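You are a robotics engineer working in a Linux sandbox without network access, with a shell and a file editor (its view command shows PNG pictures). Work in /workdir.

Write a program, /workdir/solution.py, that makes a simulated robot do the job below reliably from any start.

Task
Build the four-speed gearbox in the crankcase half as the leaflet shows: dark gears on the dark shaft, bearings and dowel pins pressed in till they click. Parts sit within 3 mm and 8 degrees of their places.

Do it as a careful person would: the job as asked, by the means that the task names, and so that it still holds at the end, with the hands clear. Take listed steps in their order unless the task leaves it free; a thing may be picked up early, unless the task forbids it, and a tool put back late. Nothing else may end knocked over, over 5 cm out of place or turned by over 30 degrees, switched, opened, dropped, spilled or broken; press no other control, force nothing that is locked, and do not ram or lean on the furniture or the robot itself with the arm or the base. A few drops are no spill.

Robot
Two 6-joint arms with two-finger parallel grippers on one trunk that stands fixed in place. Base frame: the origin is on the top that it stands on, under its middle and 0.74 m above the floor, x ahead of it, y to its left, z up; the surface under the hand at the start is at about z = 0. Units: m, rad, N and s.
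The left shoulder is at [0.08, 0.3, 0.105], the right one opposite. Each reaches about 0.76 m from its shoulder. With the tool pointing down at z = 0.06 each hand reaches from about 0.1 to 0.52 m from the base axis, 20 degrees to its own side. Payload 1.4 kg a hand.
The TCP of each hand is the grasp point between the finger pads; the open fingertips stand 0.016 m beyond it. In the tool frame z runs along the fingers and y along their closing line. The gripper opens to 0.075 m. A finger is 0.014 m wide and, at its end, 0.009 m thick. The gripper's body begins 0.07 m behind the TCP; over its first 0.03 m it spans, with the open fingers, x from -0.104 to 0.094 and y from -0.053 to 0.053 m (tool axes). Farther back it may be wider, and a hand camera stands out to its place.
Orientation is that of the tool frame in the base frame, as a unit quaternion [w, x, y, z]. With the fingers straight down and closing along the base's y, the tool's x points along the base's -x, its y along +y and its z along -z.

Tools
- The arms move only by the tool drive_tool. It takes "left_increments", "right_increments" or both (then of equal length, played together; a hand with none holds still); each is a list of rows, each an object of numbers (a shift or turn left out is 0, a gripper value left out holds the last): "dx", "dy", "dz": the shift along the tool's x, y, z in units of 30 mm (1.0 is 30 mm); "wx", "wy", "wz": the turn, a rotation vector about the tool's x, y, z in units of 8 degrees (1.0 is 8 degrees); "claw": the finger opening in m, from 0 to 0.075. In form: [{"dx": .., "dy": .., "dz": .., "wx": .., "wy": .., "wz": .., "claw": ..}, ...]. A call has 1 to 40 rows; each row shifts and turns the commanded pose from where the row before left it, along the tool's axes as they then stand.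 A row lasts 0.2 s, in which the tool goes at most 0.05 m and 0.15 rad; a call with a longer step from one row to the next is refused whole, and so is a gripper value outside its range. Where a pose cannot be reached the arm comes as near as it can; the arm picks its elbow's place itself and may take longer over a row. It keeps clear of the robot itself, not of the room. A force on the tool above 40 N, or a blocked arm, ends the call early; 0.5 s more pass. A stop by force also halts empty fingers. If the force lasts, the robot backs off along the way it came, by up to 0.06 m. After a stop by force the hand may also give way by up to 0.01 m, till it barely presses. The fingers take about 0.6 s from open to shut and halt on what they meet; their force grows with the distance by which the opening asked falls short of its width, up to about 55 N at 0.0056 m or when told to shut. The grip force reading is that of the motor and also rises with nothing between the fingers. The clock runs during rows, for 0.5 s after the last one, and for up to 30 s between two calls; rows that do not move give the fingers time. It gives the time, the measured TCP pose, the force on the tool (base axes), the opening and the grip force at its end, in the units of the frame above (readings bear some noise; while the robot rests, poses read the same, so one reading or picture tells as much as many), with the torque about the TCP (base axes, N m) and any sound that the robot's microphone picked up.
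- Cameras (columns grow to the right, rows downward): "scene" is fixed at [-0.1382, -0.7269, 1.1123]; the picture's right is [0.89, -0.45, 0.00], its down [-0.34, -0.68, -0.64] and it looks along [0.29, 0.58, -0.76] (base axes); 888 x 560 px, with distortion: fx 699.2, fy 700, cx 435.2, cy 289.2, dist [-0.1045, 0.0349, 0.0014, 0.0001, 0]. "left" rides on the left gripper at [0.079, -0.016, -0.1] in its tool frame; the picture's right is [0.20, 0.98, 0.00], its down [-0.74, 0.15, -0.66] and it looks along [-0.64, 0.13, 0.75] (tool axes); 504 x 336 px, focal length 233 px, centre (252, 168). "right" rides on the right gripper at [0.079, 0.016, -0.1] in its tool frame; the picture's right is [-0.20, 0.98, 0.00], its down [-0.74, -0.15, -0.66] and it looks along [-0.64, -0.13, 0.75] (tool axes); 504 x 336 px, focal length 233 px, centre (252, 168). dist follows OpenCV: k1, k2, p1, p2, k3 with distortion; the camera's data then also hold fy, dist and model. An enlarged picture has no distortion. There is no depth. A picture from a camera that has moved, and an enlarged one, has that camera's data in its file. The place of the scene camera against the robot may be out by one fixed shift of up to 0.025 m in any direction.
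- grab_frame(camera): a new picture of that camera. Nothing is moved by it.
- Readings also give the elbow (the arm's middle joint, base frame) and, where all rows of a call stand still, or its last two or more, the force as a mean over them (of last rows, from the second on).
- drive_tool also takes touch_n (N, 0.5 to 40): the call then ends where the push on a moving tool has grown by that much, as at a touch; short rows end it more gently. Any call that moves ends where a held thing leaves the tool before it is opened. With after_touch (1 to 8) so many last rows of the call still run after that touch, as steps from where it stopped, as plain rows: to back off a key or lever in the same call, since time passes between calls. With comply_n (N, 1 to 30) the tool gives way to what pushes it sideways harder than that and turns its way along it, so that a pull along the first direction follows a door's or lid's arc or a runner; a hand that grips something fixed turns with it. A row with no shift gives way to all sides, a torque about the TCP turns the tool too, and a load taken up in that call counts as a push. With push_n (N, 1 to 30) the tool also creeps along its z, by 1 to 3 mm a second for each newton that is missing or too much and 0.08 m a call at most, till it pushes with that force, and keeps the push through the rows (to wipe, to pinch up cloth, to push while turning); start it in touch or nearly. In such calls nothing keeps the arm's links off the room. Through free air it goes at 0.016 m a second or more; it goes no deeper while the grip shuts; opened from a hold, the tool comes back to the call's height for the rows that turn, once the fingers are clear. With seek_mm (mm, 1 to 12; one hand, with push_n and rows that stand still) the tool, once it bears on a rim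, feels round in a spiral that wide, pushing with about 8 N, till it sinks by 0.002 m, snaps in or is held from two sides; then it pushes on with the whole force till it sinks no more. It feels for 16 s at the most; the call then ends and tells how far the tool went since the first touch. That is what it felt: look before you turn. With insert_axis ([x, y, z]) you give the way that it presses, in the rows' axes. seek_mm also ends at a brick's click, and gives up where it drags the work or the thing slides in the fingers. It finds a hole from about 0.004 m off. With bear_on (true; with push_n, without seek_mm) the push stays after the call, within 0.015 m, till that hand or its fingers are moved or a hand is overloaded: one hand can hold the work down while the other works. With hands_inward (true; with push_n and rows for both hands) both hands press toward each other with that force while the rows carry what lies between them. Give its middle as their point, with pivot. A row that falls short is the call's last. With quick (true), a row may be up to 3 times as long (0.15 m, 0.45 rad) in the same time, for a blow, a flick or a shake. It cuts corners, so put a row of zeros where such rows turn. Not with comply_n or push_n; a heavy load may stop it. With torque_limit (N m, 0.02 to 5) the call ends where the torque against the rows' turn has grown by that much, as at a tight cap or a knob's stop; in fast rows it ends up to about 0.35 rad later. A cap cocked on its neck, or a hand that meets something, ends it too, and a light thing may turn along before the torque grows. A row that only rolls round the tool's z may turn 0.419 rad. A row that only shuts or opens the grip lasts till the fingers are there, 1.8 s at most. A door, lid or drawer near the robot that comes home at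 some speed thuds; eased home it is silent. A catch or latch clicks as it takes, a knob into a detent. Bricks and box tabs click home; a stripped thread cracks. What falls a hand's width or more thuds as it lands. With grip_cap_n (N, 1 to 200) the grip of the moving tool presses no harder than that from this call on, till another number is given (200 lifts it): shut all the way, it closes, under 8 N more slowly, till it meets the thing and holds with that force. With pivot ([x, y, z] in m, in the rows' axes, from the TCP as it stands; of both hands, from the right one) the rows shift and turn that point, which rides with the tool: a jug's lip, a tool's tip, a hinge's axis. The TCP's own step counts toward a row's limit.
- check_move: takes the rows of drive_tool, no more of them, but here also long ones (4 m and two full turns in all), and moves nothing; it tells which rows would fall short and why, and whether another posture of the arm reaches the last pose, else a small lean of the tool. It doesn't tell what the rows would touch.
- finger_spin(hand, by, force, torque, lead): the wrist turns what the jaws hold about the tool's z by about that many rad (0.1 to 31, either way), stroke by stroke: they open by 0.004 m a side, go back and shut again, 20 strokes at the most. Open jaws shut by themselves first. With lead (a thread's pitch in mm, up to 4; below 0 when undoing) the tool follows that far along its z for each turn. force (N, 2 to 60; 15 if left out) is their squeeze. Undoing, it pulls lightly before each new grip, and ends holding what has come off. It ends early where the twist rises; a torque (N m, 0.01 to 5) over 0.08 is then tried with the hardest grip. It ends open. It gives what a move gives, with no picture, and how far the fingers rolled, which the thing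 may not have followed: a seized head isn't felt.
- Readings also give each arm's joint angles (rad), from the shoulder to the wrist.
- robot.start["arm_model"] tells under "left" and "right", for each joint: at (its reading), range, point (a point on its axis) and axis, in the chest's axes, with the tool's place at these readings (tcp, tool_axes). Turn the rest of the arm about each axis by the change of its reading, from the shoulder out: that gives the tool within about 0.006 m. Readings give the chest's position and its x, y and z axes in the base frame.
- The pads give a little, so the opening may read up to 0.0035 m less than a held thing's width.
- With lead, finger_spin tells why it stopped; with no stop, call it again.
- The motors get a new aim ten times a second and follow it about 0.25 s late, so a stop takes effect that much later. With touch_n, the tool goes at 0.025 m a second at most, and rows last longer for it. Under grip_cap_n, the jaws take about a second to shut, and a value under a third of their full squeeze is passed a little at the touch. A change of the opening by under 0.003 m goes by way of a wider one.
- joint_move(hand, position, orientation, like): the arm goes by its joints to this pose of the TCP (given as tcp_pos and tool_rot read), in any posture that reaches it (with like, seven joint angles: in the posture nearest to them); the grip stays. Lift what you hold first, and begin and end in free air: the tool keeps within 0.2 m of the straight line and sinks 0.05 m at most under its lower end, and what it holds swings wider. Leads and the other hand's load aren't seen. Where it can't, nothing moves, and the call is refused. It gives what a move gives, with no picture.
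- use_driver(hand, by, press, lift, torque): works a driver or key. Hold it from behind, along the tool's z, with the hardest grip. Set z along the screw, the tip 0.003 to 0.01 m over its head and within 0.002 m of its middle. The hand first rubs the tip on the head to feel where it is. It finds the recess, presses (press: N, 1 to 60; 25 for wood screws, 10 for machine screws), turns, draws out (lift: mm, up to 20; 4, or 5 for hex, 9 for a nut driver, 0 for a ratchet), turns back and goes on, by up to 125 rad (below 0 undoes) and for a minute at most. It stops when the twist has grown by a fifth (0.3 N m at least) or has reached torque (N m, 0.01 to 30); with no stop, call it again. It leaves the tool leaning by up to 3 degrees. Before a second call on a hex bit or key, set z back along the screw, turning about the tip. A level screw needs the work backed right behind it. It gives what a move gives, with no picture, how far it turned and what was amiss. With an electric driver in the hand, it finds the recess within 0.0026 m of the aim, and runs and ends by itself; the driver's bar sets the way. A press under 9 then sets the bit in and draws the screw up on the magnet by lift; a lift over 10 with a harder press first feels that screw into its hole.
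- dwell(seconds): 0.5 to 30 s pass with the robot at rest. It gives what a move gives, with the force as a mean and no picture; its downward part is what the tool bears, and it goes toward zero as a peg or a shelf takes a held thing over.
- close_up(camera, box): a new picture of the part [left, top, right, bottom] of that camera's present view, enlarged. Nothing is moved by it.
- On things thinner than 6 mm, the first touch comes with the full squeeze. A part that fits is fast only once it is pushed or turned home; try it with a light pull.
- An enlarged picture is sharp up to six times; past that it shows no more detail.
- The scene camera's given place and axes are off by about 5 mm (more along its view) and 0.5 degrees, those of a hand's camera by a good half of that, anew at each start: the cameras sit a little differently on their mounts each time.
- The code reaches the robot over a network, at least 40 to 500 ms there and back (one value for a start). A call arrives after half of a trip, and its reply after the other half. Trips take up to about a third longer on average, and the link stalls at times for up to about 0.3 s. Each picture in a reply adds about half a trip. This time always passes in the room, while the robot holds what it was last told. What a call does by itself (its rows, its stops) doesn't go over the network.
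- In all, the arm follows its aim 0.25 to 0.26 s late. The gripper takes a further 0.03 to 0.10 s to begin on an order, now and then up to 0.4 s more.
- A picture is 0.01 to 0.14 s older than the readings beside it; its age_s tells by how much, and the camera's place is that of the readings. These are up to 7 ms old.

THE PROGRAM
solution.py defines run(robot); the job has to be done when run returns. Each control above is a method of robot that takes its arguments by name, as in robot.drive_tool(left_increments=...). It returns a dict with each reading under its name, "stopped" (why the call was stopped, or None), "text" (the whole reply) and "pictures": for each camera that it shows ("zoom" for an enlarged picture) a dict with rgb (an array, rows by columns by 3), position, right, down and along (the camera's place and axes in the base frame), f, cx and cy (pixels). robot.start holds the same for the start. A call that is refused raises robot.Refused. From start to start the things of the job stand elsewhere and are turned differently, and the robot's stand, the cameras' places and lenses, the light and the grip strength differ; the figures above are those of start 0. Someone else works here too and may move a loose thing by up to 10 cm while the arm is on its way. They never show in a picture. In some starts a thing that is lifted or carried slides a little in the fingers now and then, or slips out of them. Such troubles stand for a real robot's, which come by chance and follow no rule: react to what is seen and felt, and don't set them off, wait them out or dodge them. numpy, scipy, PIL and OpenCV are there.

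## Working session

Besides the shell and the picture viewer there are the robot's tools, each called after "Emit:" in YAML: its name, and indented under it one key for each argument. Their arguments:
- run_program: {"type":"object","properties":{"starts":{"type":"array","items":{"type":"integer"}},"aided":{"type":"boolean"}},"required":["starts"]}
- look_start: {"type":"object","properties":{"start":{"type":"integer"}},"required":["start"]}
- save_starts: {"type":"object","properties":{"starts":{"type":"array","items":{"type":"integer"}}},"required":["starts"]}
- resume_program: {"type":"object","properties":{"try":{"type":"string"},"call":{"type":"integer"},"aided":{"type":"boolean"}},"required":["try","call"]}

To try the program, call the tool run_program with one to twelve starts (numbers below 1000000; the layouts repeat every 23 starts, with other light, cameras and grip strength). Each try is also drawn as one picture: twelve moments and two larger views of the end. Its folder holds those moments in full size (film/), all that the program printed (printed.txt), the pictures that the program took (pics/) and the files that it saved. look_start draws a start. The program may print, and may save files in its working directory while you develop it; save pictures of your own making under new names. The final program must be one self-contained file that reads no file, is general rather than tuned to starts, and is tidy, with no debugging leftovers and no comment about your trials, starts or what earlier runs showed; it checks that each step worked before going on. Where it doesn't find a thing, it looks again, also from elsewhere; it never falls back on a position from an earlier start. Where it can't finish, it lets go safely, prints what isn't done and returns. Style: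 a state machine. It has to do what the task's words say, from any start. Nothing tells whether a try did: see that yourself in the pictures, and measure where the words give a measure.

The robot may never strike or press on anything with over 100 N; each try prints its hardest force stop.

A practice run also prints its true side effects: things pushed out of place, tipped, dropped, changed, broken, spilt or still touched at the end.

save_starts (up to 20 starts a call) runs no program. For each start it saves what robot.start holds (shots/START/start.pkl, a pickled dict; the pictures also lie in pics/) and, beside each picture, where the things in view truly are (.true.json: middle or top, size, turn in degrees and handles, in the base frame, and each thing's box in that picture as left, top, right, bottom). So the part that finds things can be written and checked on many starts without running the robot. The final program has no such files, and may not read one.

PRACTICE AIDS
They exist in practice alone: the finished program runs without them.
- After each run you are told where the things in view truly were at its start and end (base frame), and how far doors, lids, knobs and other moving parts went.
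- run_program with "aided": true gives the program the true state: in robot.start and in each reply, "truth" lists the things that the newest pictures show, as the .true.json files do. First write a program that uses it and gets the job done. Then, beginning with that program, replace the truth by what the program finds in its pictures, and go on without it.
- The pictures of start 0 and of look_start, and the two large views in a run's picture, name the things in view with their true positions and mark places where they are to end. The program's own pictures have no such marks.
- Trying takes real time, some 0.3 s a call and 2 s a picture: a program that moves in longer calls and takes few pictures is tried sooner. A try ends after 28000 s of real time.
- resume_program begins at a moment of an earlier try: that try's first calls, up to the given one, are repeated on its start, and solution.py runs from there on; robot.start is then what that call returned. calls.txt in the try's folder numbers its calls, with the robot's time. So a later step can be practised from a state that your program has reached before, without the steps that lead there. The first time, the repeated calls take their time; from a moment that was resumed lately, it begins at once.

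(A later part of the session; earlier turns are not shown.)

```bash
cd /workdir; sed -n 301,600p src/j_job.py
```

```text
        hand, step, hold = self.hand, self.step, self.hand.hold
        rating = rate_step(hand, step, hold[None], 1.5 * MM)
        turning = 0 if self.goal is None else np.linalg.norm(rating.frames - self.goal, axis=(1, 2))
        spin = np.argmin(rating.cost[0] + 2 * turning)
        if rating.cost[0, spin] > HOPELESS:
            return State.SET_DOWN
        self.goal, self.short = rating.frames[spin], rating.short[0, spin]
        hand.travel(hand.joints_for(self.lookout_frame()))
        if not hand.sight_case():
            raise Unseen("the case")
        view = hand.sight_held(box(pose(self.mouth()), 0.012, -0.02))
        if np.linalg.norm(twist_between(hold, hand.hold) * np.repeat([1, 0.04], 3)) > 3 * MM and self.tries < self.PATIENCE:
            self.tries += 1
            return State.CARRY
        if step.threaded:
            measure_lean(view, self.shaft(step.hole), self.shaft(step.hole).frame)
        if np.linalg.norm((apply(hand.tool, hand.hold[:3, 3]) - self.mouth())[:2]) > 5 * MM:
            hand.line(self.tool_at(step.depth + LOOK_RISE - 5 * MM, self.mouth()))
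        hand.line(self.tool_at(step.depth + HOVER, self.mouth()), stride=6 * MM)
        return State.ALIGN

    def align(self):
        """Brings the held part over the mouth; after a miss it aims a little to one side."""
        hand, target = self.hand, self.mouth() + self.TAPS[self.taps]
        hand.centre(hand.hold[:3, 3], target, HOVER, (1.5 * MM, 2.5 * MM))
        for look in range(3):
            if not hand.sight_case():
                raise Unseen("the case")
            if look == 0 and self.taps:
                hand.sight_held()
            before = hand.tool
            hand.centre(hand.hold[:3, 3], target, HOVER, (0.6 * MM, 2.5 * MM))
            if np.linalg.norm(twist_between(before, hand.tool)[:3]) < 2 * MM:
                break
        return State.ENTER

    def enter(self):
        """Lowers the part gently and feels whether it goes in."""
        hand, step, foot, mouth = self.hand, self.step, self.hand.hold[:3, 3], self.mouth()
        entered = step.depth - np.clip(0.6 * (step.depth - self.short + MARGIN), 1.7 * MM, 2.5 * MM)
        hand.clicked = False
        for depth in (7 * MM, 10 * MM, 13 * MM):
            hand.lower(foot, mouth[2] - depth)
            if self.height() < entered:
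                return State.INSERT
            if hand.force[2] > 4:
                break
        hand.lower(foot, mouth[2] + HOVER)
        self.taps += 1
        if self.taps == len(self.TAPS):
            raise Interrupted("the part does not enter")
        if self.taps % 3 and not step.threaded:
            return State.ALIGN
        hand.rise(LOOK_RISE - HOVER)
        return State.CARRY

    def insert(self):
        """Takes the part down as far as the hand can follow it."""
        hand, step = self.hand, self.step
        if step.threaded:
            hand.line(self.tool_at(step.depth - 0.016, self.mouth()), stride=4 * MM, free=False)
        if not step.pressed:
            hand.line(self.tool_at(self.short - 2 * MM * (self.short < MM)), stride=5 * MM, free=False)
        elif self.short < 2 * MM:
            hand.press()
        if not step.threaded and not step.pressed and self.height() > self.short + 3 * MM:
            hand.bear(10)
            hand.ease()
            if self.height() > self.short + 3 * MM:
                raise Interrupted("the shaft sticks")
        return State.RELEASE

    def count_as_built(self, part, sure):
        """Notes a part as in its place; sure tells that it was felt to go in and, if it is a pressed one, heard."""
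        part.frame = pose(self.goal[:3, 3], upright(part.frame)[:3, :3])
        self.bench.built.append(part)
        self.sure, self.presses = sure, 0

    def release(self):
        hand, step, below = self.hand, self.step, max(self.step.depth - self.height(), 0)
        self.count_as_built(hand.part_with(), hand.clicked or not step.pressed)
        hand.let_go(below + pick_rise(self.bench.built[-1]) - 8 * MM)
        return State.CHECK if self.sure else State.PRESS

    def fingers_on(self, part, seat, holds, opening, rise, penalties):
        """Takes the hand that is best for it above a part in the case; gives the tool frame for that part's seat."""
        sights = apply(self.bench.case, CASE.rim[0][::20])
        ratings = [rate(hand, seat, holds, opening, rise, sights, 3 * MM, part) for hand in self.hands]
        costs = np.array([rating.cost + penalties + 3 * (hand is not self.hand) for hand, rating in zip(self.hands, ratings)])
        which, hold, spin = np.unravel_index(np.argmin(costs), costs.shape)
        if not np.isfinite(costs.min()):
            raise Interrupted("there is no room for the hand")
        hand, frame = self.hands[which], ratings[which].frames[spin] @ inverse(holds[hold])
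        self.use(hand)
        hand.travel(hand.joints_for(raised(frame, rise)), opening)
        if not hand.sight_case():
            hand.barred.append(frame)
            raise Unseen("the case")
        return frame

    def push_home(self, step, part, rise):
        """Presses on a part, which may sit up to rise above its home, with the fingertips."""
        opening, tips = 0.021 if step.threaded else 0.0 if part.kind.tall else 0.012, TIP * UP
        frame = self.fingers_on(part, self.bench.case @ step.spot, pressing_holds(part.kind), opening, rise + 0.012,
                                (TILTS[:, None] / (12 * DEG)) ** 2)
        hand = self.hand
        hand.clicked = False
        try:
            hand.line(raised(frame, rise), free=False)
            hand.centre(tips, apply(frame, tips), rise, (1 * MM, 2.5 * MM), free=False)
            if step.threaded:
                hand.line(frame, stride=5 * MM, free=False)
            else:
                hand.lower(tips, apply(frame, tips)[2])
            hand.press()
        finally:
            self.sure = self.sure or hand.clicked
        hand.rise(rise + 5 * MM)

    def press(self):
        """Presses the part home."""
        part = self.bench.built[-1]
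        self.presses += 1
        self.push_home(self.step, part, self.step.depth)
        self.hand.rise(0.02)
        self.hand.travel(self.hand.joints, pick_opening(part.kind))
        return State.CHECK

    def check(self):
        """Looks whether the part is home, if need be from other sides too."""
        hand, step, part = self.hand, self.step, self.bench.built[-1]
        clicked, seen = step.pressed and self.sure, None
        for turn in (None, 0.6, -0.6):
            if turn is not None:
                hand.overlook(part.place, turn)
            seen = hand.sight_built(part, step.depth) if hand.sight_case() else None
            if seen is not None or clicked:
                break
        if seen is None and not clicked and (part.kind.tall or not self.sure):
            self.lost[part.name] = self.bench.built.pop().place
            return State.SEARCH
        high = seen is not None and (seen - part.frame)[2, 3] > 3 * MM
        if not clicked and (high or step.pressed):
            if self.presses < 3:
                return State.PRESS
            if high:
                return State.RETIRE
            self.faults.append(f"{step.kind} ({step.hole}) sits in place but was not heard to click")
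        self.placed.append((self.steps.pop(0), part))
        self.tries, self.presses = 0, 0
        self.unbar()
        return State.CHOOSE

    # ---- finishing

    def inspect(self):
        """Looks whether the two stacks, the kick shaft and the drum still stand in their places, and straight."""
        self.use(self.hand or self.hands[0])
        hand, offsets = self.hand, []
        unseen = [(step, part) for step, part in self.placed if part.name in ("bronze bush", "kick shaft", "shift drum")]
        for turn in np.roll([0.5, -0.5, 0], self.presses + self.tries):
            if unseen:
                hand.overlook(apply(self.bench.case, CASE.middle), turn)
            for step, part in list(unseen) if unseen and hand.sight_case() else []:
                seen, seat = hand.sight_built(part, 0), self.bench.case @ step.spot
                if seen is not None:
                    unseen.remove((step, part))
                    offsets.append(((apply(seen, part.shape.middle) - seat[:3, 3]) * [1, 1, 0], part, seat))
        if not offsets:
            raise Unseen("the gearbox")
        for step, part in unseen:
            if part.kind.tall:
                return self.redo(step, part)
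        self.askew = max(offsets, key=lambda entry: np.linalg.norm(entry[0]))
        if np.linalg.norm(self.askew[0]) > (1.6 if self.presses < 3 else 2.6) * MM:
            if self.presses < 6:
                return State.STRAIGHTEN
            self.faults.append(f"{self.askew[1].name} stands askew")
        if not any(hand.popped for hand in self.hands) or self.presses >= 6:
            return State.RETIRE
        self.loosened = [(step, part) for step, part in self.placed if part.kind.tall]
        return State.RESEAT

    def redo(self, step, part):
        """Takes up a step again whose part has left its place."""
        self.placed.remove((step, part))
        self.bench.built.remove(part)
        self.steps.append(step)
        self.lost[part.name] = part.place
        return State.SEARCH

    def reseat(self):
        """After something was heard to pop out of its seat, presses the shafts and the pins home once more."""
        for hand in self.hands:
            hand.popped = False
        while self.loosened:
            self.push_home(*self.loosened.pop(0), 6 * MM)
        self.presses += 1
        return State.INSPECT

    def straighten(self):
        """Grips a leaning part across its lean, brings it upright and lets go."""
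        (offset, part, seat), tips = self.askew, TIP * UP
        self.presses += 1
        across = np.cos(heading(seat[:2, 0]) + SPINS - heading(offset)) ** 2
        frame = self.fingers_on(part, seat, holds_of(part), pick_opening(part.kind), pick_rise(part),
                                6 * across + ((TILTS[:, None] - 8 * DEG) / (18 * DEG)) ** 2)
        hand = self.hand
        hand.line(raised(frame, pick_rise(part) - 0.014))
        hand.centre(tips, apply(frame, tips), pick_rise(part) - 0.014, (1.5 * MM, 4 * MM))
        hand.line(raised(frame, 2 * MM), stride=0.007)
        hand.sight_case()
        hand.centre(tips, apply(frame, tips), 2 * MM, (0.6 * MM, 1.5 * MM))
        hand.grip(0)
        hand.centre(tips, apply(frame, tips), 2 * MM, (0.6 * MM, 5 * MM), tries=2, free=False)
        hand.grip(pick_opening(part.kind))
        hand.rise(pick_rise(part))
        return State.INSPECT

    def recover(self):
        """Frees the hand after a move was broken off, and goes on from what it still holds."""
        hand, state = self.hand, self.broken_off
        if hand is None:
            return State.SURVEY if self.bench.card is None else State.CHOOSE
        with suppress(Interrupted):
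            hand.send([{}])
        slipped = hand.part is not None and not hand.holding
        if slipped:
            part = hand.part_with()
            if self.goal is not None and self.plan.stop is None and np.linalg.norm((part.frame - self.goal)[:2, 3]) < 8 * MM:
                self.count_as_built(part, False)
            else:
                self.lost[part.name] = part.place
        elif state in (State.APPROACH, State.GRASP) and hand.part is None:
            hand.barred.append(self.plan.pick)
        elif hand.holding and self.goal is not None:
            hand.barred.append(self.tool_at(0))
        if not hand.holding:
            hand.grip(hand.opening + 2 * RELEASE_PLAY if hand.opening > 4 * MM else 0.024)
        with suppress(Interrupted):
            hand.rise(0.03)
        hand.anchor()
        self.taps = 0
        if hand.holding:
            self.setbacks += 1
            return State.CARRY if self.plan.stop is None and self.setbacks < 3 else State.SET_DOWN
        if state is State.RETIRE or self.tries > self.PATIENCE:
            return State.RETIRE
        if self.bench.card is None:
            return State.SURVEY
        if len(self.bench.built) > len(self.placed):
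            return State.CHECK
        return State.SEARCH if slipped else State.RESEAT if self.loosened else State.CHOOSE

    def retire(self):
        self.park()
        return State.DONE


def run(robot):
    Job(robot).run()
```

```bash
cd /workdir; cat src/e_arm.py
```

```text
# ---------------------------------------------------------------- the robot

DOWN = about(1, np.pi)
JOINT_LOW = np.array([-2.583, -1.535, 0.035, -1.535, 0.035, -2.059])
JOINT_HIGH = np.array([3.019, 2.059, 3.054, 1.535, 3.106, 2.059])
UPPER_ARM, FOREARM, WRIST, TOOL = 0.264, np.array([0.245, 0, 0.06]), 0.074, np.array([0.044, 0, 0.1662])
WIDEST = 0.075
TIP_BACK, TIP_FRONT, TIP = -6.5 * MM, 5.3 * MM, 16.7 * MM


def shoulder(side):
    return np.array([0.06, 0.3 * side, 0.105])


def links(side, joints):
    """The frames of the upper arm, the forearm, the wrist and the tool."""
    q = np.moveaxis(joints, -1, 0)
    upper = pose(shoulder(side)) @ about(2, -side * q[0]) @ pose([0.02, 0, 0]) @ about(1, q[1])
    fore = upper @ pose(UPPER_ARM * UP) @ about(1, q[2] - np.pi / 2)
    wrist = fore @ pose(FOREARM) @ about(1, q[3] - np.pi / 2) @ pose(-WRIST * UP)
    return upper, fore, wrist, wrist @ about(0, side * (q[4] - np.pi / 2)) @ about(2, side * q[5]) @ DOWN @ pose(TOOL)


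def solve(side, frames):
    """The joint angles for these tool frames; not a number where they are out of reach."""
    x, y, z = np.moveaxis(apply(frames, -TOOL) - shoulder(side), -1, 0)
    yaw = np.arctan2(y, x)
    hand = about(2, -yaw) @ frames @ DOWN
    pitch = np.arctan2(hand[..., 0, 2], hand[..., 2, 2])
    out, up, reach = np.hypot(x, y) - 0.02 + WRIST * np.sin(pitch), z + WRIST * np.cos(pitch), np.linalg.norm(FOREARM)
    cosine = (out ** 2 + up ** 2 - UPPER_ARM ** 2 - reach ** 2) / (2 * UPPER_ARM * reach)
    bend = np.arccos(np.where(np.abs(cosine) <= 1, cosine, np.nan))
    lift = np.arctan2(out, up) - np.arctan2(reach * np.sin(bend), UPPER_ARM + reach * cosine)
    elbow = bend + np.arctan2(FOREARM[2], FOREARM[0])
    return np.stack([-side * yaw, lift, elbow, pitch + np.pi - lift - elbow,
                     np.pi / 2 - side * np.arcsin(np.clip(hand[..., 1, 2], -1, 1)),
                     side * np.arctan2(hand[..., 1, 0], hand[..., 1, 1])], -1)


def joint_room(joints):
    """How far a posture is from the nearest joint limit or from the stretched elbow."""
    room = np.minimum(joints - JOINT_LOW, JOINT_HIGH - joints).min(-1)
    return np.nan_to_num(np.minimum(room, 0.5 * (joints[..., 2] - 0.45)), nan=-1.0)


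class Fingers:
    """The two fingers as the hand camera sees them, in the tool frame."""
    SECTIONS = [(15.3, -5.5, 3.3), (-12, -31, 8), (-45, -75, 22), (-61, -95, 25)]
    middle = np.zeros(3)
    grain, teeth = 0.5 * MM, 0

    def __init__(self, opening):
        self.half = opening / 2 / MM
        self.pieces = [Convex([(x, side * (self.half + y), z) for z, back, thick in pair
                               for x in (back, 5) for y in (0, thick)])
                       for side in (-1, 1) for pair in zip(self.SECTIONS, self.SECTIONS[1:])]

    def edges(self, eye):
        curves = []
        for side in (-1, 1):
            lines = [[(4.7, 3.3, 13.8), (4.7, 8.0, -12), (4.7, 22.1, -45.2)], [(5, 1, 15.3), (5, 2.4, 15.3)]]
            if side * eye[1] < (self.half - 2) * MM:
                lines += [[(3.5, 0, 14.5), (-4.5, 0, 14.5)], [(-9.9, 0, 11.8), (-42, 1.4, -25.2)]]
            if abs(eye[1] - side * self.half * MM) > 2 * MM:
                lines.append([(4.7, 0, 13.8), (4.7, 2.3, -35.2)])
            curves += [polyline((np.array(line) + [0, self.half, 0]) * [MM, side * MM, MM], 1.2 * MM) for line in lines]
        return joined(curves)

    def hides(self, points, eye, margin):
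        return np.any([piece.hides(points, eye, margin) for piece in self.pieces], 0)


class Calibration:
    """Learns from things seen with the hand camera how far the arm truly is from its readings.

    Its values are the joints' offsets and gains, the wrist's sag, the stand's pose and a local rest at the tool."""
    REST = np.array([0, 0.4, 1.3, 1.4, np.pi / 2, 0])
    LOCAL = np.r_[[1.0 * MM] * 3, [0.3 * DEG] * 3]
    SPREAD = np.r_[np.array([0.6, 0.5, 0.5, 2.5, 1.8, 2.5] + [0.5] * 6 + [1.0]) * DEG,
                   np.array([18, 18, 4]) * MM, np.array([0.4, 0.7, 0.4]) * DEG, LOCAL]

    def __init__(self, side):
        self.side, self.values, self.covariance = side, np.zeros(len(self.SPREAD)), np.diag(self.SPREAD ** 2)
        self.learnt_at = None

    def offsets(self, joints, values):
        offsets = values[:6] + values[6:12] * np.sin(joints - self.REST)
        offsets[..., 3] += values[12] * np.sin(joints[..., 1:4].sum(-1))
        return offsets

    def stand(self, values):
        return nudged(pose(shoulder(self.side)), values[13:19]) @ pose(-shoulder(self.side))

    def tool(self, joints, values=None):
        joints, values = np.asarray(joints), self.values if values is None else values
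        return nudged(self.stand(values) @ links(self.side, joints + self.offsets(joints, values))[-1], values[19:])

    def joints(self, frames):
        local = nudged(np.eye(4), self.values[19:])
        true = solve(self.side, inverse(self.stand(self.values)) @ frames @ inverse(local))
        return true - self.offsets(true - self.offsets(true, self.values), self.values)

    def learn(self, joints, seen, expected, noise):
        """A Kalman update: the thing with this pose in the tool frame stands at expected."""
        def miss(values):
            return twist_between(expected, self.tool(joints, values) @ seen)
        if self.learnt_at is not None:
            kept = np.r_[np.ones(19), np.full(6, 0.95 * np.exp(-np.linalg.norm(joints - self.learnt_at) / 0.25))]
            self.values = self.values * kept
            self.covariance = self.covariance * np.outer(kept, kept) + np.diag((1 - kept ** 2) * self.SPREAD ** 2)
        values = self.values
        for _ in range(2):
            slope = np.stack([(miss(values + 1e-6 * step) - miss(values)) / 1e-6 for step in np.eye(len(values))], 1)
            surprise = miss(values) + slope @ (self.values - values)
            total = slope @ self.covariance @ slope.T + noise
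            excess = max(0.0, surprise @ np.linalg.solve(total, surprise) / 12 - 1)
            covariance = self.covariance + np.diag(np.r_[np.zeros(19), excess * self.LOCAL ** 2])
            gain = covariance @ slope.T @ np.linalg.inv(slope @ covariance @ slope.T + noise)
            values = self.values - gain @ surprise
        self.values, self.covariance, self.learnt_at = values, covariance - gain @ slope @ covariance, joints


class Interrupted(Exception):
    """A move ended early."""


def row(twist):
    return dict(zip(("dx", "dy", "dz", "wx", "wy", "wz"), map(float, twist / np.repeat([0.03, 8 * DEG], 3))))


class Arm:
    """One arm with its gripper and camera. Frames are in the bench frame, as calibrated so far.

    A joint moves only once its aim leads it by more than a dead band, whose middle and width are learnt on the way;
    at the shoulder both grow with the arm's reach."""
    STIFFNESS = np.array([80, 80, 80, 40, 15, 15.0])
    LEVERS = np.array([0.4, 0.35, 0.35, 0.24, 0.17, 0.05])
    PROBES = 1e-6 * np.vstack([np.zeros(6), np.eye(6)])
    SHOULDER, FINE = 1, [1, 3, 4]

    def __init__(self, robot, name):
        self.robot, self.name, self.side = robot, name, 1 if name == "left" else -1
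        self.calibration = Calibration(self.side)
        self.clicked = self.popped = False
        self.load, self.friction = 0.0, 2.5
        self.note(robot.start)
        self.commanded = self.reading
        self.sag, self.band = np.array([0, -4, -3, 0, 0, 0]) * 1e-3, np.array([5, 19, 15, 14, 11, 10]) * 1e-3
        self.lens = View(robot.start["pictures"][name])
        self.stated_mount = inverse(self.commanded) @ self.lens.pose
        self.mount = self.stated_mount

    def note(self, reply):
        w, x, y, z = reply[self.name + "_tool_rot"]
        tool = pose(reply[self.name + "_tcp_pos"], Rotation.from_quat([x, y, z, w]).as_matrix())
        self.posture = list(map(float, reply[self.name + "_joint angles"]))
        self.joints = np.nanmean([solve(self.side, tool), np.delete(self.posture, 2)], 0)
        self.opening = reply[self.name + "_gripper_width"]
        self.force = np.array(reply.get(self.name + "_mean force") or reply[self.name + "_wrist_force"])
        heard = str(reply.get("heard"))
        self.clicked = self.clicked or "snap" in heard or "click" in heard
        self.popped = self.popped or "pop" in heard

    @property
    def reading(self):
        return links(self.side, self.joints)[-1]

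    @property
    def tool(self):
        return self.calibration.tool(self.joints)

    @property
    def aim(self):
        return solve(self.side, self.commanded)

    @property
    def foot(self):
        return self.calibration.stand(self.calibration.values) @ pose(shoulder(self.side))

    def joints_for(self, frames):
        return self.calibration.joints(frames)

    def slopes(self, point):
        """How a point of the tool moves with each joint."""
        places = apply(self.calibration.tool(self.joints + self.PROBES), point)
        return (places[1:] - places[0]) / 1e-6

    def strain(self, joints):
        """By how much each joint's sag and dead band are scaled in a posture."""
        reach = np.linalg.norm((links(self.side, joints)[2][:3, 3] - shoulder(self.side))[:2])
        return np.where(np.arange(6) == self.SHOULDER, max(reach / 0.33, 0.45), 1.0)

    def balanced(self, joints):
        """The aim that holds a posture against sag and load, in the middle of the dead bands."""
        heights = links(self.side, joints + self.PROBES)[-1][:, 2, 3]
        return joints + self.sag * self.strain(joints) + self.load * (heights[1:] - heights[0]) / 1e-6 / self.STIFFNESS

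    def anchor(self):
        """Makes the present pose the commanded one, which the robot changes untold where it stops or falls short."""
        reading = self.reading
        x, y, z, w = Rotation.from_matrix(reading[:3, :3]).as_quat().tolist()
        with suppress(self.robot.Refused):
            self.note(self.robot.joint_move(hand=self.name, position=reading[:3, 3].tolist(), orientation=[w, x, y, z],
                                            like=self.posture))
            self.commanded = reading

    def reaches(self, frame):
        """Asks the robot whether it would go straight to a frame."""
        twist = twist_between(self.commanded, links(self.side, self.joints_for(frame))[-1])
        return "fall short" not in self.robot.check_move(**{self.name + "_increments": [row(twist)]})["text"]

    def send(self, rows):
        reply = self.robot.drive_tool(**{self.name + "_increments": rows})
        self.note(reply)
        if reply["stopped"]:
            self.commanded = self.reading
            raise Interrupted(reply["stopped"])

    def command(self, aims, opening=None, rest=1):
        """Takes the commanded pose through these joint postures, in steps as fine as the robot takes them."""
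        rows, commanded = [], self.commanded
        for end in links(self.side, np.array(aims))[-1]:
            twist = twist_between(commanded, end)
            count = int(max(np.linalg.norm(twist[:3]) / 0.049, np.linalg.norm(twist[3:]) / 0.148)) + 1
            for station in between(commanded, end, np.arange(1, count + 1) / count):
                step = twist_between(commanded, station).round(4)
                commanded = nudged(commanded, step)
                rows.append((row(step), commanded))
        rows += [({}, commanded) for _ in range(rest)]
        if opening is not None:
            rows[0][0]["claw"] = float(min(opening, WIDEST))
        for first in range(0, len(rows), 40):
            batch = rows[first:first + 40]
            try:
                self.send([increments for increments, _ in batch])
            except self.robot.Refused as refusal:
                raise Interrupted(str(refusal)) from refusal
            self.commanded = batch[-1][1]

    def follow(self, path, opening=None, rest=1, free=True, leading=None):
        """Drives through postures, leading each joint by its dead band; free tells that nothing should be touched."""
        start = last = self.joints
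        if leading is None:
            leading = np.clip((self.aim - self.balanced(start)) / (self.band * self.strain(start)), -1, 1)
        aims, turn = [], start
        for joints in path:
            turn = np.where((joints - last) * (last - turn) < 0, last, turn)
            leading = np.clip(leading + (joints - last) * self.LEVERS / (0.3 * MM), -1, 1)
            aims.append(self.balanced(joints) + self.band * self.strain(joints) * leading)
            last = joints
        self.command(aims, opening, rest)
        if free:
            self.check_free(last)
            surprise = np.clip((last - self.joints) / self.strain(last), -0.008, 0.008) * (np.abs(leading) == 1)
            telling = ((self.joints - turn) * leading > 0.004) | (surprise * leading > 0.003)
            self.sag = np.clip(self.sag + 0.25 * surprise * telling, -0.025, 0.025)
            self.band = np.clip(self.band + 0.12 * surprise * leading * telling, 0.002, 0.035)

    def check_free(self, goal):
        """Makes sure that the tool has reached a posture and feels no more than the usual friction."""
        force, limit = np.linalg.norm(self.force), 5 + 3.5 * self.friction
        self.friction += 0.1 * (min(force, limit) - self.friction)
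        if force > limit or np.linalg.norm((links(self.side, goal)[-1] - self.reading)[:3, 3]) > 0.025:
            raise Interrupted("something holds the hand back")

    def line(self, goal, stride=0.01, **options):
        """Moves the tool straight to a frame."""
        twist = twist_between(self.tool, goal)
        count = int(max(np.linalg.norm(twist[:3]), 0.2 * np.linalg.norm(twist[3:])) / stride) + 1
        path = self.joints_for(between(self.tool, goal, np.arange(1, count + 1) / count))
        if np.isnan(path).any() or joint_room(path[-1]) < -0.1:
            raise Interrupted("out of reach")
        self.follow(np.clip(path, JOINT_LOW + 0.02, JOINT_HIGH - 0.02), **options)

    def nudge(self, change, rows=1, free=True):
        """Turns some joints, while friction holds the others still."""
        self.follow(self.joints + np.outer(np.arange(1, rows + 1) / rows, change), free=free, leading=np.sign(change))

    def fine_change(self, point, target):
        """The turns of shoulder and wrist that bring a point of the tool to a target, and how far each moves it."""
        slopes, change = self.slopes(point), np.zeros(6)
        change[self.FINE] = np.linalg.solve(slopes[self.FINE].T, target - apply(self.tool, point))
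        return change, np.abs(change) * np.linalg.norm(slopes, axis=1)

    def centre(self, point, target, height, tolerance, tries=7, free=True):
        """Brings a point of the tool to a height over a target, so that the shoulder alone would take it there."""
        for _ in range(tries):
            change, ways = self.fine_change(point, target)
            lift = self.slopes(point)[self.SHOULDER, 2]
            change[self.SHOULDER] += height / lift
            ways[self.SHOULDER] = abs(change[self.SHOULDER] * lift)
            amiss = ways > np.where(np.arange(6) == self.SHOULDER, tolerance[1], tolerance[0])
            if not amiss.any():
                return True
            self.nudge(change * amiss, free=free)
        return False

    def lower(self, point, height, free=False):
        """Takes a point of the tool down or up to a height with the shoulder alone, which keeps it over its place."""
        way = height - apply(self.tool, point)[2]
        change = np.eye(6)[self.SHOULDER] * way / self.slopes(point)[self.SHOULDER, 2]
        self.nudge(change, int(abs(way) / (2.5 * MM)) + 1, free)

    def bear(self, newtons):
        """Stretches the soft joints so that the fingertips press straight down with this force."""
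        change = self.slopes(TIP * UP) @ (self.force - newtons * UP) / self.STIFFNESS
        self.command(self.aim + np.outer([0.33, 0.67, 1], change))

    def ease(self):
        """Takes back what the arm presses with."""
        for _ in range(3):
            self.command([self.balanced(self.joints)], rest=0)
            if np.linalg.norm(self.force) < 6:
                break

    def press(self):
        """Presses down ever harder till something clicks; tells whether it did."""
        for newtons in (10, 16, 22, 27):
            if not self.clicked:
                self.bear(newtons)
        self.ease()
        return self.clicked

    def grip(self, opening):
        self.send([{"claw": float(min(opening, WIDEST))}])

    def look(self, points=None):
        """A picture from the resting hand's camera, enlarged round these points if they are given."""
        for _ in range(2):
            self.lens.pose = self.tool @ self.mount
            view = take_picture(self.robot, self.name, self.lens, points)
            drift = twist_between(self.reading @ self.stated_mount, view.pose)
            if np.linalg.norm(drift[:3]) < 1.8 * MM:
                break
            self.send([{}])
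        self.stated_mount = nudged(self.stated_mount, 0.2 * np.clip(drift, -1.8 * MM, 1.8 * MM))
        self.joints = solve(self.side, view.pose @ inverse(self.stated_mount))
        view.pose, view.blockers = self.tool @ self.mount, [(Fingers(self.opening), self.tool)]
        return view

    def find_fingers(self):
        """Measures where the camera truly sits from the outline of the fingers."""
        for view in (self.lens, self.look()):
            view.pose, view.blockers = self.mount, []
            fit = locate(view, Fingers(self.opening), np.eye(4), [4 * MM] * 3 + [0.3 * DEG] * 3, 8 * MM)
            if fit.quality > 0.55:
                self.mount = inverse(fit.frame) @ self.mount
                return

    def learn(self, view, fit, expected, doubt):
        """Improves the calibration by a fit of a thing known to be at expected, give or take doubt along and about
        the bench's axes. The view and the fit move along."""
        before, axes = self.tool, np.kron(np.eye(2), expected[:3, :3])
        noise = np.linalg.inv(fit.information + np.diag([1e3] * 3 + [1.0] * 3)) + axes.T @ np.diag(np.square(doubt)) @ axes
        self.calibration.learn(self.joints, inverse(before) @ fit.frame, expected, noise)
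        change = self.tool @ inverse(before)
        fit.frame = change @ fit.frame
        view.pose, view.blockers[0] = change @ view.pose, (Fingers(self.opening), self.tool)


def take_picture(robot, camera, whole, points):
    """The camera's picture, enlarged as far as these points allow; whole is a full view from the same place."""
    if points is not None:
        pixels = np.clip(whole.project(np.asarray(points)), 0, whole.size)
        low, high = pixels.min(0), pixels.max(0)
        share = max(((high - low) / whole.size).max(), 1 / 6)
        if share < 0.9:
            corner = np.clip((low + high - share * whole.size) / 2, 0, (1 - share) * whole.size)
            box = [int(round(value)) for value in (*corner, *(corner + share * whole.size))]
            return View(robot.close_up(camera=camera, box=box)["pictures"]["zoom"])
    return View(robot.grab_frame(camera=camera)["pictures"][camera])
```

```bash
cd /workdir; cat src/f_planner.py src/g_choice.py
```

```text
# ---------------------------------------------------------------- room to move

def column(frame, top, radius=0.0, half=(0.0, 0.0), slope=0.0):
    """An obstacle that rises from the bench: a rounded box in plan, whose top may slope along its x."""
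    return [*frame[:2, 3], heading(frame[:2, 0]), *half, radius, top, slope]


def gaps(columns, balls):
    """How far each ball (x, y, z, radius) is beside and above each column."""
    x, y, yaw, half_u, half_v, radius, top, slope = columns.T.astype(np.float32)
    balls = balls.astype(np.float32)[..., None]
    dx, dy = balls[..., 0, :] - x, balls[..., 1, :] - y
    u, v = dx * np.cos(yaw) + dy * np.sin(yaw), dy * np.cos(yaw) - dx * np.sin(yaw)
    beside = np.hypot(np.maximum(np.abs(u) - half_u, 0), np.maximum(np.abs(v) - half_v, 0)) - radius
    above = balls[..., 2, :] - top - slope * np.clip(u, -half_u, half_u)
    return beside - balls[..., 3, :], above - balls[..., 3, :]


def clearances(columns, beside, above):
    """The distance from each column to the nearest ball."""
    above = above / np.hypot(1, columns[:, 7]).astype(np.float32)
    return np.where(above > 0, np.hypot(np.maximum(beside, 0), above), np.maximum(beside, above)).min(-2)


def hand_balls(side, opening):
    """Balls that cover the fingers, the gripper's body and its camera, in the tool frame."""
    half, balls = opening / 2 / MM, []
    for z in (TIP / MM, 9, 2, -5, -12, -20, -28, -36, -45, -53):
        back, thick = (np.interp(z, [-61, TIP / MM], ends) for ends in ([-104, TIP_BACK / MM], [25, 7]))
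        balls += [(x, sign * (half + y), z, 0) for x in np.linspace(back, 5, int((5 - back) / 11) + 2)
                  for y in (0, thick) for sign in (-1, 1)]
    wide = max(49, half + 21)
    balls += [(x, y, -66, 5) for x in np.linspace(-99, 5, 11) for y in np.linspace(-wide, wide, 11)]
    balls += [(x, y, -85, 10) for x in (-94, -47, 0) for y in (-43, 0, 43)]
    balls += [(-44, 0, z, 32) for z in (-110, -140)] + [(-44, 0, -175, 45), (79, -16 * side, -111, 17)]
    balls += [(x, -x * side / 5, -117, 6) for x in (0, 15, 30, 45, 58)]
    return np.array(balls) * MM


def part_balls(shape, frame):
    balls = []
    for radius, low, high in shape.drums:
        if high - low > 3 * radius:
            balls += [(0, 0, z, radius) for z in np.linspace(low + radius, high - radius, 6)]
        else:
            balls += [(*point, 0) for z in (low, high) for point in circle(radius, z, np.inf)[0]]
    return moved_balls(frame, np.array(balls))


def moved_balls(frames, balls):
    centres = apply(frames, balls[:, :3])
    return np.concatenate([centres, np.broadcast_to(balls[:, 3:], centres[..., :1].shape)], -1)


class Bench:
    """What is known to be on the bench."""

    def __init__(self):
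        self.case = self.card = self.holder = None
        self.arms, self.loose, self.built = [], [], []

    @property
    def charted(self):
        """Whether it is known where all the long parts are."""
        known = [part.name for part in self.loose + self.built + [arm.part for arm in self.arms if arm.part]]
        return all(name in known for name, kind in KINDS.items() if kind.shape.height > 0.03)

    def columns(self, *without):
        """All obstacles, the bench itself first. The robot keeps its hands farther from itself than touching needs."""
        columns = [column(np.eye(4), 0, 5.0), column(np.eye(4), 1.0, 0.055)]
        for arm in self.arms:
            columns += [column(arm.foot, 0.2, 0.068), column(arm.foot, 0.004, half=(0.036, 0.1))]
        if self.case is None:
            return np.array(columns)
        x, y, half_x, half_y, top = np.array(Case.BOARD) * MM
        columns.append(column(self.case @ pose([x, y, 0]), top, half=(half_x, half_y)))
        columns.append(column(self.case @ pose([0.012, 0.007, 0]), Case.FLOOR * MM, 0.02, (0.04, 0.064)))
        for start, end in zip(CASE.outline * MM, np.roll(CASE.outline, 1, 0) * MM):
            wall = self.case @ pose([*(start + end) / 2, 0]) @ about(2, heading(end - start))
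            columns.append(column(wall, Case.RIM * MM, 3 * MM, (np.linalg.norm(end - start) / 2, 0)))
        for hole, (_, _, top, _, radius) in Case.HOLES.items():
            columns.append(column(self.case @ CASE.spot(hole, 0), top * MM, radius * MM))
        columns.append(column(self.card @ pose(CARD.middle), CARD.middle[2] + 0.01, 5 * MM,
                              (Card.DEPTH / 2 * MM, Card.WIDTH / 2 * MM), (Card.HIGH - Card.LOW) / Card.DEPTH))
        columns.append(column(self.card @ pose([Card.DEPTH * MM + 0.22, 0, 0]), 2.0, half=(0.2, 2.0)))
        if self.holder is not None:
            columns.append(column(self.holder, 0.015, 2 * MM, (0.11, 0.045)))
        for part in self.loose + self.built:
            if part not in without:
                for radius, low, high in part.shape.drums:
                    ends = apply(part.frame, [low * UP, high * UP])
                    run = ends[1] - ends[0]
                    columns.append(column(pose(ends.mean(0)) @ about(2, heading(run)),
                                          ends[:, 2].max() + radius * np.sin(lean(part.frame)), radius,
                                          (np.hypot(*run[:2]) / 2, 0)))
        return np.array(columns)

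    def room(self, places, without=None):
        """How far each of these places is from the nearest obstacle."""
        return gaps(self.columns(without)[1:], np.c_[places, np.zeros(len(places))])[0].min(1)

    def support(self, places, radius):
        """The height of what a thing of this radius would come to rest on at each of these places."""
        beside, above = gaps(self.columns(), np.c_[places * [1, 1, 0], np.full(len(places), radius)])
        return np.where(beside < 0, -above - radius, 0).max(1)

    def gaps_round(self, part):
        """The low obstacles, and how far a part's outline and its core are beside and above them."""
        balls = np.vstack([part_balls(part.shape, part.frame), [*apply(part.frame, part.shape.middle), 8 * MM]])
        columns = self.columns(*(other for other in self.loose if other.name == part.name))
        columns = columns[columns[:, 6] < 0.19]
        return columns, *gaps(columns, balls)

    def bears(self, part):
        """Whether a part could rest where it seems to be: neither inside of something nor in the air."""
        if part.in_holder:
            return self.holder is None or np.linalg.norm(part.place - self.holder[:3, 3]) < 0.1
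        return abs(clearances(*self.gaps_round(part)).min()) < 8 * MM

    def props(self, part):
        return not part.in_holder and bool(self.gaps_round(part)[1][:, 1:].min() < MM)

    def fixed_blockers(self):
        return [(CASE, self.case), (CARD, self.card)] + [(part.shape, part.frame) for part in self.built]

    def blockers(self, without=None):
        return [(CASE, self.case)] + [(part.shape, part.frame) for part in self.loose + self.built if part is not without]


def near(columns, points, distance):
    beside, _ = gaps(columns, np.c_[points, np.zeros(len(points))])
    return columns[beside.min(0) < distance]


def clearance(bench, frames, balls, without=None):
    """For each of these tool frames, the distance from the balls to the nearest obstacle."""
    columns = near(bench.columns(without), frames[:, :3, 3], 0.17)
    return np.array([clearances(columns, *gaps(columns, moved_balls(frame, balls))).min() for frame in frames])


# ---------------------------------------------------------------- ways through the air

def aloft(arm, frame, height, radius=1.0, pivot=np.zeros(3)):
    """The joints that bring a point of a tool frame up to a height and in to a radius, pitched outward as needed."""
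    point = apply(frame, pivot)
    outward = (point - shoulder(arm.side)) * [1, 1, 0]
    place = point - unit(outward) * max(np.linalg.norm(outward) - radius, 0) + max(height - point[2], 0) * UP
    facing = about(2, heading(outward))
    joints = arm.joints_for(pose(place) @ facing @ about(1, -np.arange(0, 80, 2) * DEG) @ facing.T @ pose(-point) @ frame)
    return joints[np.argmax(np.minimum(joint_room(joints), 0.04))]


def ascent(arm, frame, height, pivot):
    """Postures that take a point of a tool frame straight up to a height."""
    start = apply(frame, pivot)[2]
    return [aloft(arm, frame, level, pivot=pivot) for level in np.linspace(start, max(height, start), 6)[1:]]


def paced(arm, stations, strides):
    """Postures along a path, one for each row; each station has a longest stride, toward which the pace eases."""
    frames = links(arm.side, stations)[-1]
    shifts = np.linalg.norm(np.diff(frames[:, :3, 3], axis=0), axis=1)
    turns = np.linalg.norm(np.diff(frames[:, :3, :3], axis=0), axis=(1, 2)) / np.sqrt(2)
    ways = np.r_[0, np.cumsum(np.maximum(shifts, 0.31 * turns) + 1e-9)]
    fine = np.linspace(0, ways[-1], 200)
    paces = np.minimum((strides + 0.7 * np.abs(fine[:, None] - ways)).min(1), 0.036)
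    rows = np.cumsum(fine[1] / paces)
    stops = np.interp(np.linspace(0, rows[-1], int(rows[-1]) + 2)[1:], rows, fine)
    return np.stack([np.interp(stops, ways, angles) for angles in stations.T], 1)


def high_way(arm, ends, goal, pivot, height, radius):
    """Postures that take a point of the tool up to a height, across within a radius and down again."""
    up, down = (ascent(arm, frame, height, pivot) for frame in ends)
    corners = [up[-1], *(aloft(arm, frame, height, radius, pivot) for frame in ends), down[-1]]
    across = [np.linspace(start, end, count, endpoint=False)[1:]
              for start, end, count in zip(corners, corners[1:], (5, 20, 5))]
    return np.vstack([arm.joints, *up, across[0], corners[1], across[1], corners[2], across[2], *down[::-1], goal])


def skimming(bench, frames, balls, pivot):
    """How high a point of the tool must be along these frames: rising in good time, and only once."""
    levels = apply(frames, pivot)[:, 2]
    beside, above = gaps(near(bench.columns(), frames[:, :3, 3], 0.17), moved_balls(frames, balls))
    heights = levels + np.where(beside < 0.035, 0.03 - above, -1).max((1, 2))
    heights[[0, -1]] = np.maximum(heights, levels)[[0, -1]]
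    return np.minimum(np.maximum.accumulate(heights), np.maximum.accumulate(heights[::-1])[::-1])


def low_ways(arm, bench, ends, goal, balls, pivot, ceiling):
    """Chains of postures that carry a part low over the bench, straight or in a bow, the lowest first."""
    straight = arm.calibration.tool(np.linspace(arm.joints, goal, 28))
    aside = np.cross(UP, ends[1, :3, 3] - ends[0, :3, 3])
    options = []
    for bow in (0, 0.15, -0.15, 0.3, -0.3):
        frames = straight.copy()
        frames[:, :3, 3] += np.outer(np.sin(np.linspace(0, np.pi, len(frames))), bow * aside)
        heights = skimming(bench, frames, balls, pivot)
        options.append((heights.mean() + 0.05 * abs(bow), frames, np.minimum(heights, ceiling)))
    for _, frames, heights in sorted(options, key=lambda option: option[0])[:3]:
        frames = raised(frames, heights - apply(frames, pivot)[:, 2])
        across = np.array([aloft(arm, frame, 0, pivot=pivot) for frame in frames])
        if joint_room(across).min() > 0.02:
            up, down = (ascent(arm, frame, height, pivot) for frame, height in zip(ends, heights[[0, -1]]))
            steps = [np.linspace(start, end, 3)[1:] for start, end in zip(across, across[1:])]
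            yield np.vstack([arm.joints, *up, *steps, *down[::-1], goal])


def ways(arm, bench, ends, goal, balls, pivot, low):
    """Ever higher ways between two tool frames; the high ones pass above all loose things, known or not."""
    points = apply(ends, pivot)
    hang = (points[:, 2] - apply(ends, balls[:, :3])[..., 2].min(1)).max()
    if np.linalg.norm((points[1] - points[0])[:2]) < 0.05:
        yield high_way(arm, ends, goal, pivot, points[:, 2].max(), 1.0)
    if low:
        yield from low_ways(arm, bench, ends, goal, balls, pivot, 0.16 + hang)
    for height in (0.135, 0.165, 0.2):
        for radius in (1.0, 0.33):
            yield high_way(arm, ends, goal, pivot, height + hang, radius)


def route(arm, bench, goal, balls, pivot, low):
    """The path to a goal posture along the first way that is clear, or else along the clearest."""
    ends = np.array([arm.tool, arm.calibration.tool(goal)])
    best, best_slack = None, -np.inf
    for stations in ways(arm, bench, ends, goal, balls, pivot, low):
        if np.isnan(stations).any():
            continue
        frames = arm.calibration.tool(stations)
        clear = clearance(bench, frames, balls)
        distances = np.linalg.norm(frames[:, None, :3, 3] - ends[:, :3, 3], axis=-1)
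        slack = (clear - np.minimum((clear[[0, -1]] - 3 * MM + 0.15 * distances).min(1), 0.025)).min()
        if slack > best_slack:
            strides = np.maximum(0.6 * clear, 8 * MM)
            strides[[0, -1]] = 8 * MM
            best, best_slack = paced(arm, stations, strides), slack
        if slack >= 0:
            break
    if best is None:
        raise Interrupted("no way there")
    return best


def vantage(arm, point, height, turn=0.0):
    """A posture from which the hand camera overlooks the bench round a point, from a side given by turn."""
    outward = (point - shoulder(arm.side)) * [1, 1, 0]
    distance = np.linalg.norm(outward)
    place = shoulder(arm.side) * [1, 1, 0] + unit(outward) * np.clip(distance, 0.28, 0.53)
    inward = about(1, 2.2 * max(0.28 - distance, 0))
    return aloft(arm, pose(place) @ about(2, heading(outward) + turn) @ pose([-0.13, 0, 0]) @ inward @ DOWN, height)
# ---------------------------------------------------------------- choosing how to handle a part

TILTS = np.array([-40, -34, -28, -22, -16, -10, -5, 0, 5, 10, 15, 20, 25, 30, 34, 38, 42]) * DEG
SPINS = np.arange(-180, 180, 12) * DEG
PICK_PLAY, RELEASE_PLAY, MARGIN = 7 * MM, 4 * MM, 2.2 * MM
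LOOK_RISE, HOVER = 22 * MM, 5.5 * MM
AWKWARD, HOPELESS = 9.0, 60.0


def fingertips_at(point, tilt):
    """The tool frame that is tilted from straight down and has the lowest edge of its fingertips level with a point."""
    across = (-0.5 + 6 * np.sin(tilt)) * MM
    corner = max((TIP_BACK - across) * np.sin(tilt), (TIP_FRONT - across) * np.sin(tilt))
    return pose(point + corner * UP) @ about(1, -tilt) @ DOWN @ pose([-across, 0, -TIP])


def holds_of(part):
    """The poses in the tool frame that the part can have when it is gripped as it rests."""
    kind = part.kind
    if part.standing:
        return np.array([inverse(fingertips_at(kind.grip * UP, tilt)) for tilt in TILTS])
    lying = about(1, lean(part.frame)) if part.propped else kind.lying
    point = apply(lying, max(kind.grip + 2 * MM, kind.shape.height / 2) * UP)
    point[2] = point[2] - 4 * MM if part.propped else max(point[2] - 9 * MM, 2.4 * MM)
    return np.array([inverse(pose(point) @ about(2, turn) @ fingertips_at(np.zeros(3), tilt)) @ lying
                     for turn in (0, np.pi) for tilt in TILTS[TILTS > -30 * DEG]])


def pressing_holds(kind):
    """The same for a part whose top the lowest edge of the fingertips touches."""
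    edges = np.interp(TILTS, [-4 * DEG, 4 * DEG], [TIP_BACK, TIP_FRONT])
    return np.array([inverse(pose(kind.shape.height * UP) @ about(1, -tilt) @ DOWN @ pose([-edge, 0, -TIP]))
                     for tilt, edge in zip(TILTS, edges)])


def pick_rise(part):
    """How far above its grip the hand stops to look at a part."""
    return (part.shape.height - part.kind.grip if part.standing else 2 * part.shape.radius) + LOOK_RISE


def pick_opening(kind):
    return min(kind.width + 2 * PICK_PLAY, WIDEST)


@dataclass
class Rating:
    """For each hold and each spin of a part: its frame, the cost, and how far above that frame the hand must stop."""
    frames: np.ndarray
    cost: np.ndarray
    short: np.ndarray


def rate(hand, seat, holds, opening, rise, sights, allowed, without=None):
    """Rates the ways of holding a part at its seat. The hand may stop short of it by what is allowed, must be free to
    rise, and should see the sights."""
    seats = seat @ about(2, SPINS if stands(seat) else np.array([0, np.pi]))
    frames = seats @ inverse(holds)[:, None]
    joints = hand.joints_for(frames)
    room = np.minimum(joint_room(joints), joint_room(hand.joints_for(raised(frames, rise))))
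    for barred in hand.barred:
        room[np.linalg.norm((frames - barred)[..., :3, :] * [1, 1, 1, 20], axis=(-1, -2)) < 0.6] = -1
    cost, short = np.full(room.shape, np.inf), np.zeros(room.shape)
    columns, balls = near(hand.bench.columns(without), seat[None, :3, 3], 0.22), hand_balls(hand.side, opening)
    blockers = [(shape, inverse(frame)) for shape, frame in hand.bench.blockers(without)
                if np.linalg.norm(frame[:2, 3] - seat[:2, 3]) < 0.15]
    for index in zip(*np.nonzero(room > 0.03)):
        beside, above = gaps(columns, moved_balls(frames[index], balls))
        stops = [max(0.0, np.where(beside < margin, MARGIN - above, 0).max()) for margin in (MARGIN, 0.0)]
        if stops[1] > allowed:
            continue
        tight = stops[0] > allowed
        short[index] = stops[int(tight)]
        crowding = np.exp(-clearances(columns, beside, above + short[index]) / (6 * MM)).sum()
        camera = raised(frames[index], rise) @ hand.mount
        bearings = apply(inverse(camera), sights)
        hidden = np.any([(np.abs(bearings[:, :2]) > bearings[:, 2:] * [1.0, 0.68]).any(1)] + [
            shape.hides(apply(back, sights), apply(back, camera[:3, 3]), -MM) for shape, back in blockers], 0)
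        cramped = np.exp((joints[index][2] - 2.5) / 0.1) + np.exp((joints[index][0] - 1.3) / 0.09)
        twisted = (joints[index][5] / 2.5) ** 2 + (joints[index][4] - np.pi / 2) ** 2
        cost[index] = (3 * crowding + 10 * tight + 3 * short[index] / allowed + 4 * hidden.mean() + cramped + twisted
                       + 2 * np.exp(-room[index] / 0.06))
    return Rating(seats, cost, short)


def rate_loose(hand, part, holds, without, allowed=1.5 * MM):
    """Rates picking a part from where it rests on the bench, or setting it down there."""
    sights = apply(part.frame, circle(part.shape.drums[0][0], part.shape.height, np.inf)[0])
    allowed += 2.5 * MM * part.propped
    return rate(hand, part.seat, holds, pick_opening(part.kind), pick_rise(part), sights, allowed, without)


def rate_step(hand, step, holds, slack=0.0):
    """Rates putting a part into its place in the case."""
    mouth = apply(CASE.spot(step.hole, step.entry), circle(8 * MM, 0, np.inf)[0])
    sights = apply(hand.bench.case, np.vstack([mouth, CASE.rim[0][::20]]))
    return rate(hand, hand.bench.case @ step.spot, holds, KINDS[step.kind].width + 2 * RELEASE_PLAY,
                step.depth + LOOK_RISE, sights, step.leeway + slack)


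@dataclass
class Plan:
    """Which hand takes which part, how the part is spun and held there, and the stop on the bench if it needs one."""
    hand: Arm
    part: Part
    spin: np.ndarray
    hold: np.ndarray
    cost: float
    stop: Part = None

    @property
    def pick(self):
        return self.part.seat @ self.spin @ inverse(self.hold)


def combine(hand, part, holds, pick, put, final):
    """The cheapest plan that picks and puts with one and the same hold; the final put wants the hand near upright."""
    tilts = np.arctan2(-holds[:, 0, 2], -holds[:, 2, 2])
    awkward = ((tilts - 8 * DEG) / (18 * DEG)) ** 2 + final * (tilts / (30 * DEG)) ** 6
    costs = pick.cost.min(1) + put.cost.min(1) + part.standing * awkward
    best = np.argmin(costs)
    return Plan(hand, part, inverse(part.seat) @ pick.frames[np.argmin(pick.cost[best])], holds[best], costs[best])


def stops_for(bench, part):
    """The part as it could be set down on free places between the arms; a lying one also turned in steps."""
    case = bench.case[:3, 3]
    places = grid((0.18, case[1] - 0.35), (0.44, case[1] + 0.35))[::4, ::4].reshape(-1, 3)
    reach = np.array([np.linalg.norm(places - arm.foot[:3, 3], axis=1) for arm in bench.arms])
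    span = part.shape.radius if part.standing else part.shape.height / 2
    costs = reach.max(0) + (reach.min(0) < 0.19) + np.exp((span - bench.room(places, part)) / 0.02)
    stops = []
    for _ in range(3):
        place = places[np.argmin(costs)]
        costs = np.where(np.linalg.norm(places - place, axis=1) < 0.05, np.inf, costs)
        stops.append(Part(part.name, pose(place), part.evidence))
        if not part.standing:
            stops += [Part(part.name, pose(place) @ turn @ part.kind.lying, part.evidence)
                      for turn in about(2, np.arange(0, 360, 30) * DEG)]
    return stops


def drop_allowed(part):
    """From how high a part may be let go on the bench."""
    return 0.025 if part.standing and not part.kind.tall else 2.5 * MM


def plan_step(bench, step, parts, current):
    """The best way to bring one of these parts to its place, if need be by way of a stop on the bench."""
    puts = {}

    def direct(hand, part, without):
        holds = holds_of(part)
        key = hand, holds.tobytes()
        if key not in puts:
            puts[key] = rate_step(hand, step, holds)
        return combine(hand, part, holds, rate_loose(hand, part, holds, without), puts[key], True)
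    plans = [direct(hand, part, part) for hand in bench.arms for part in parts]
    for part in parts if min(plan.cost for plan in plans) > AWKWARD else []:
        holds = holds_of(part)
        picks = {hand: rate_loose(hand, part, holds, part) for hand in bench.arms}
        for stop in stops_for(bench, part):
            onward = min(direct(hand, stop, part).cost for hand in bench.arms)
            for hand, pick in picks.items():
                plan = combine(hand, part, holds, pick, rate_loose(hand, stop, holds, part, drop_allowed(stop)), False)
                plan.cost, plan.stop = 0.6 * plan.cost + onward + 3, stop
                plans.append(plan)
    return min(plans, key=lambda plan: plan.cost + 0.5 * (plan.hand is not current))
```

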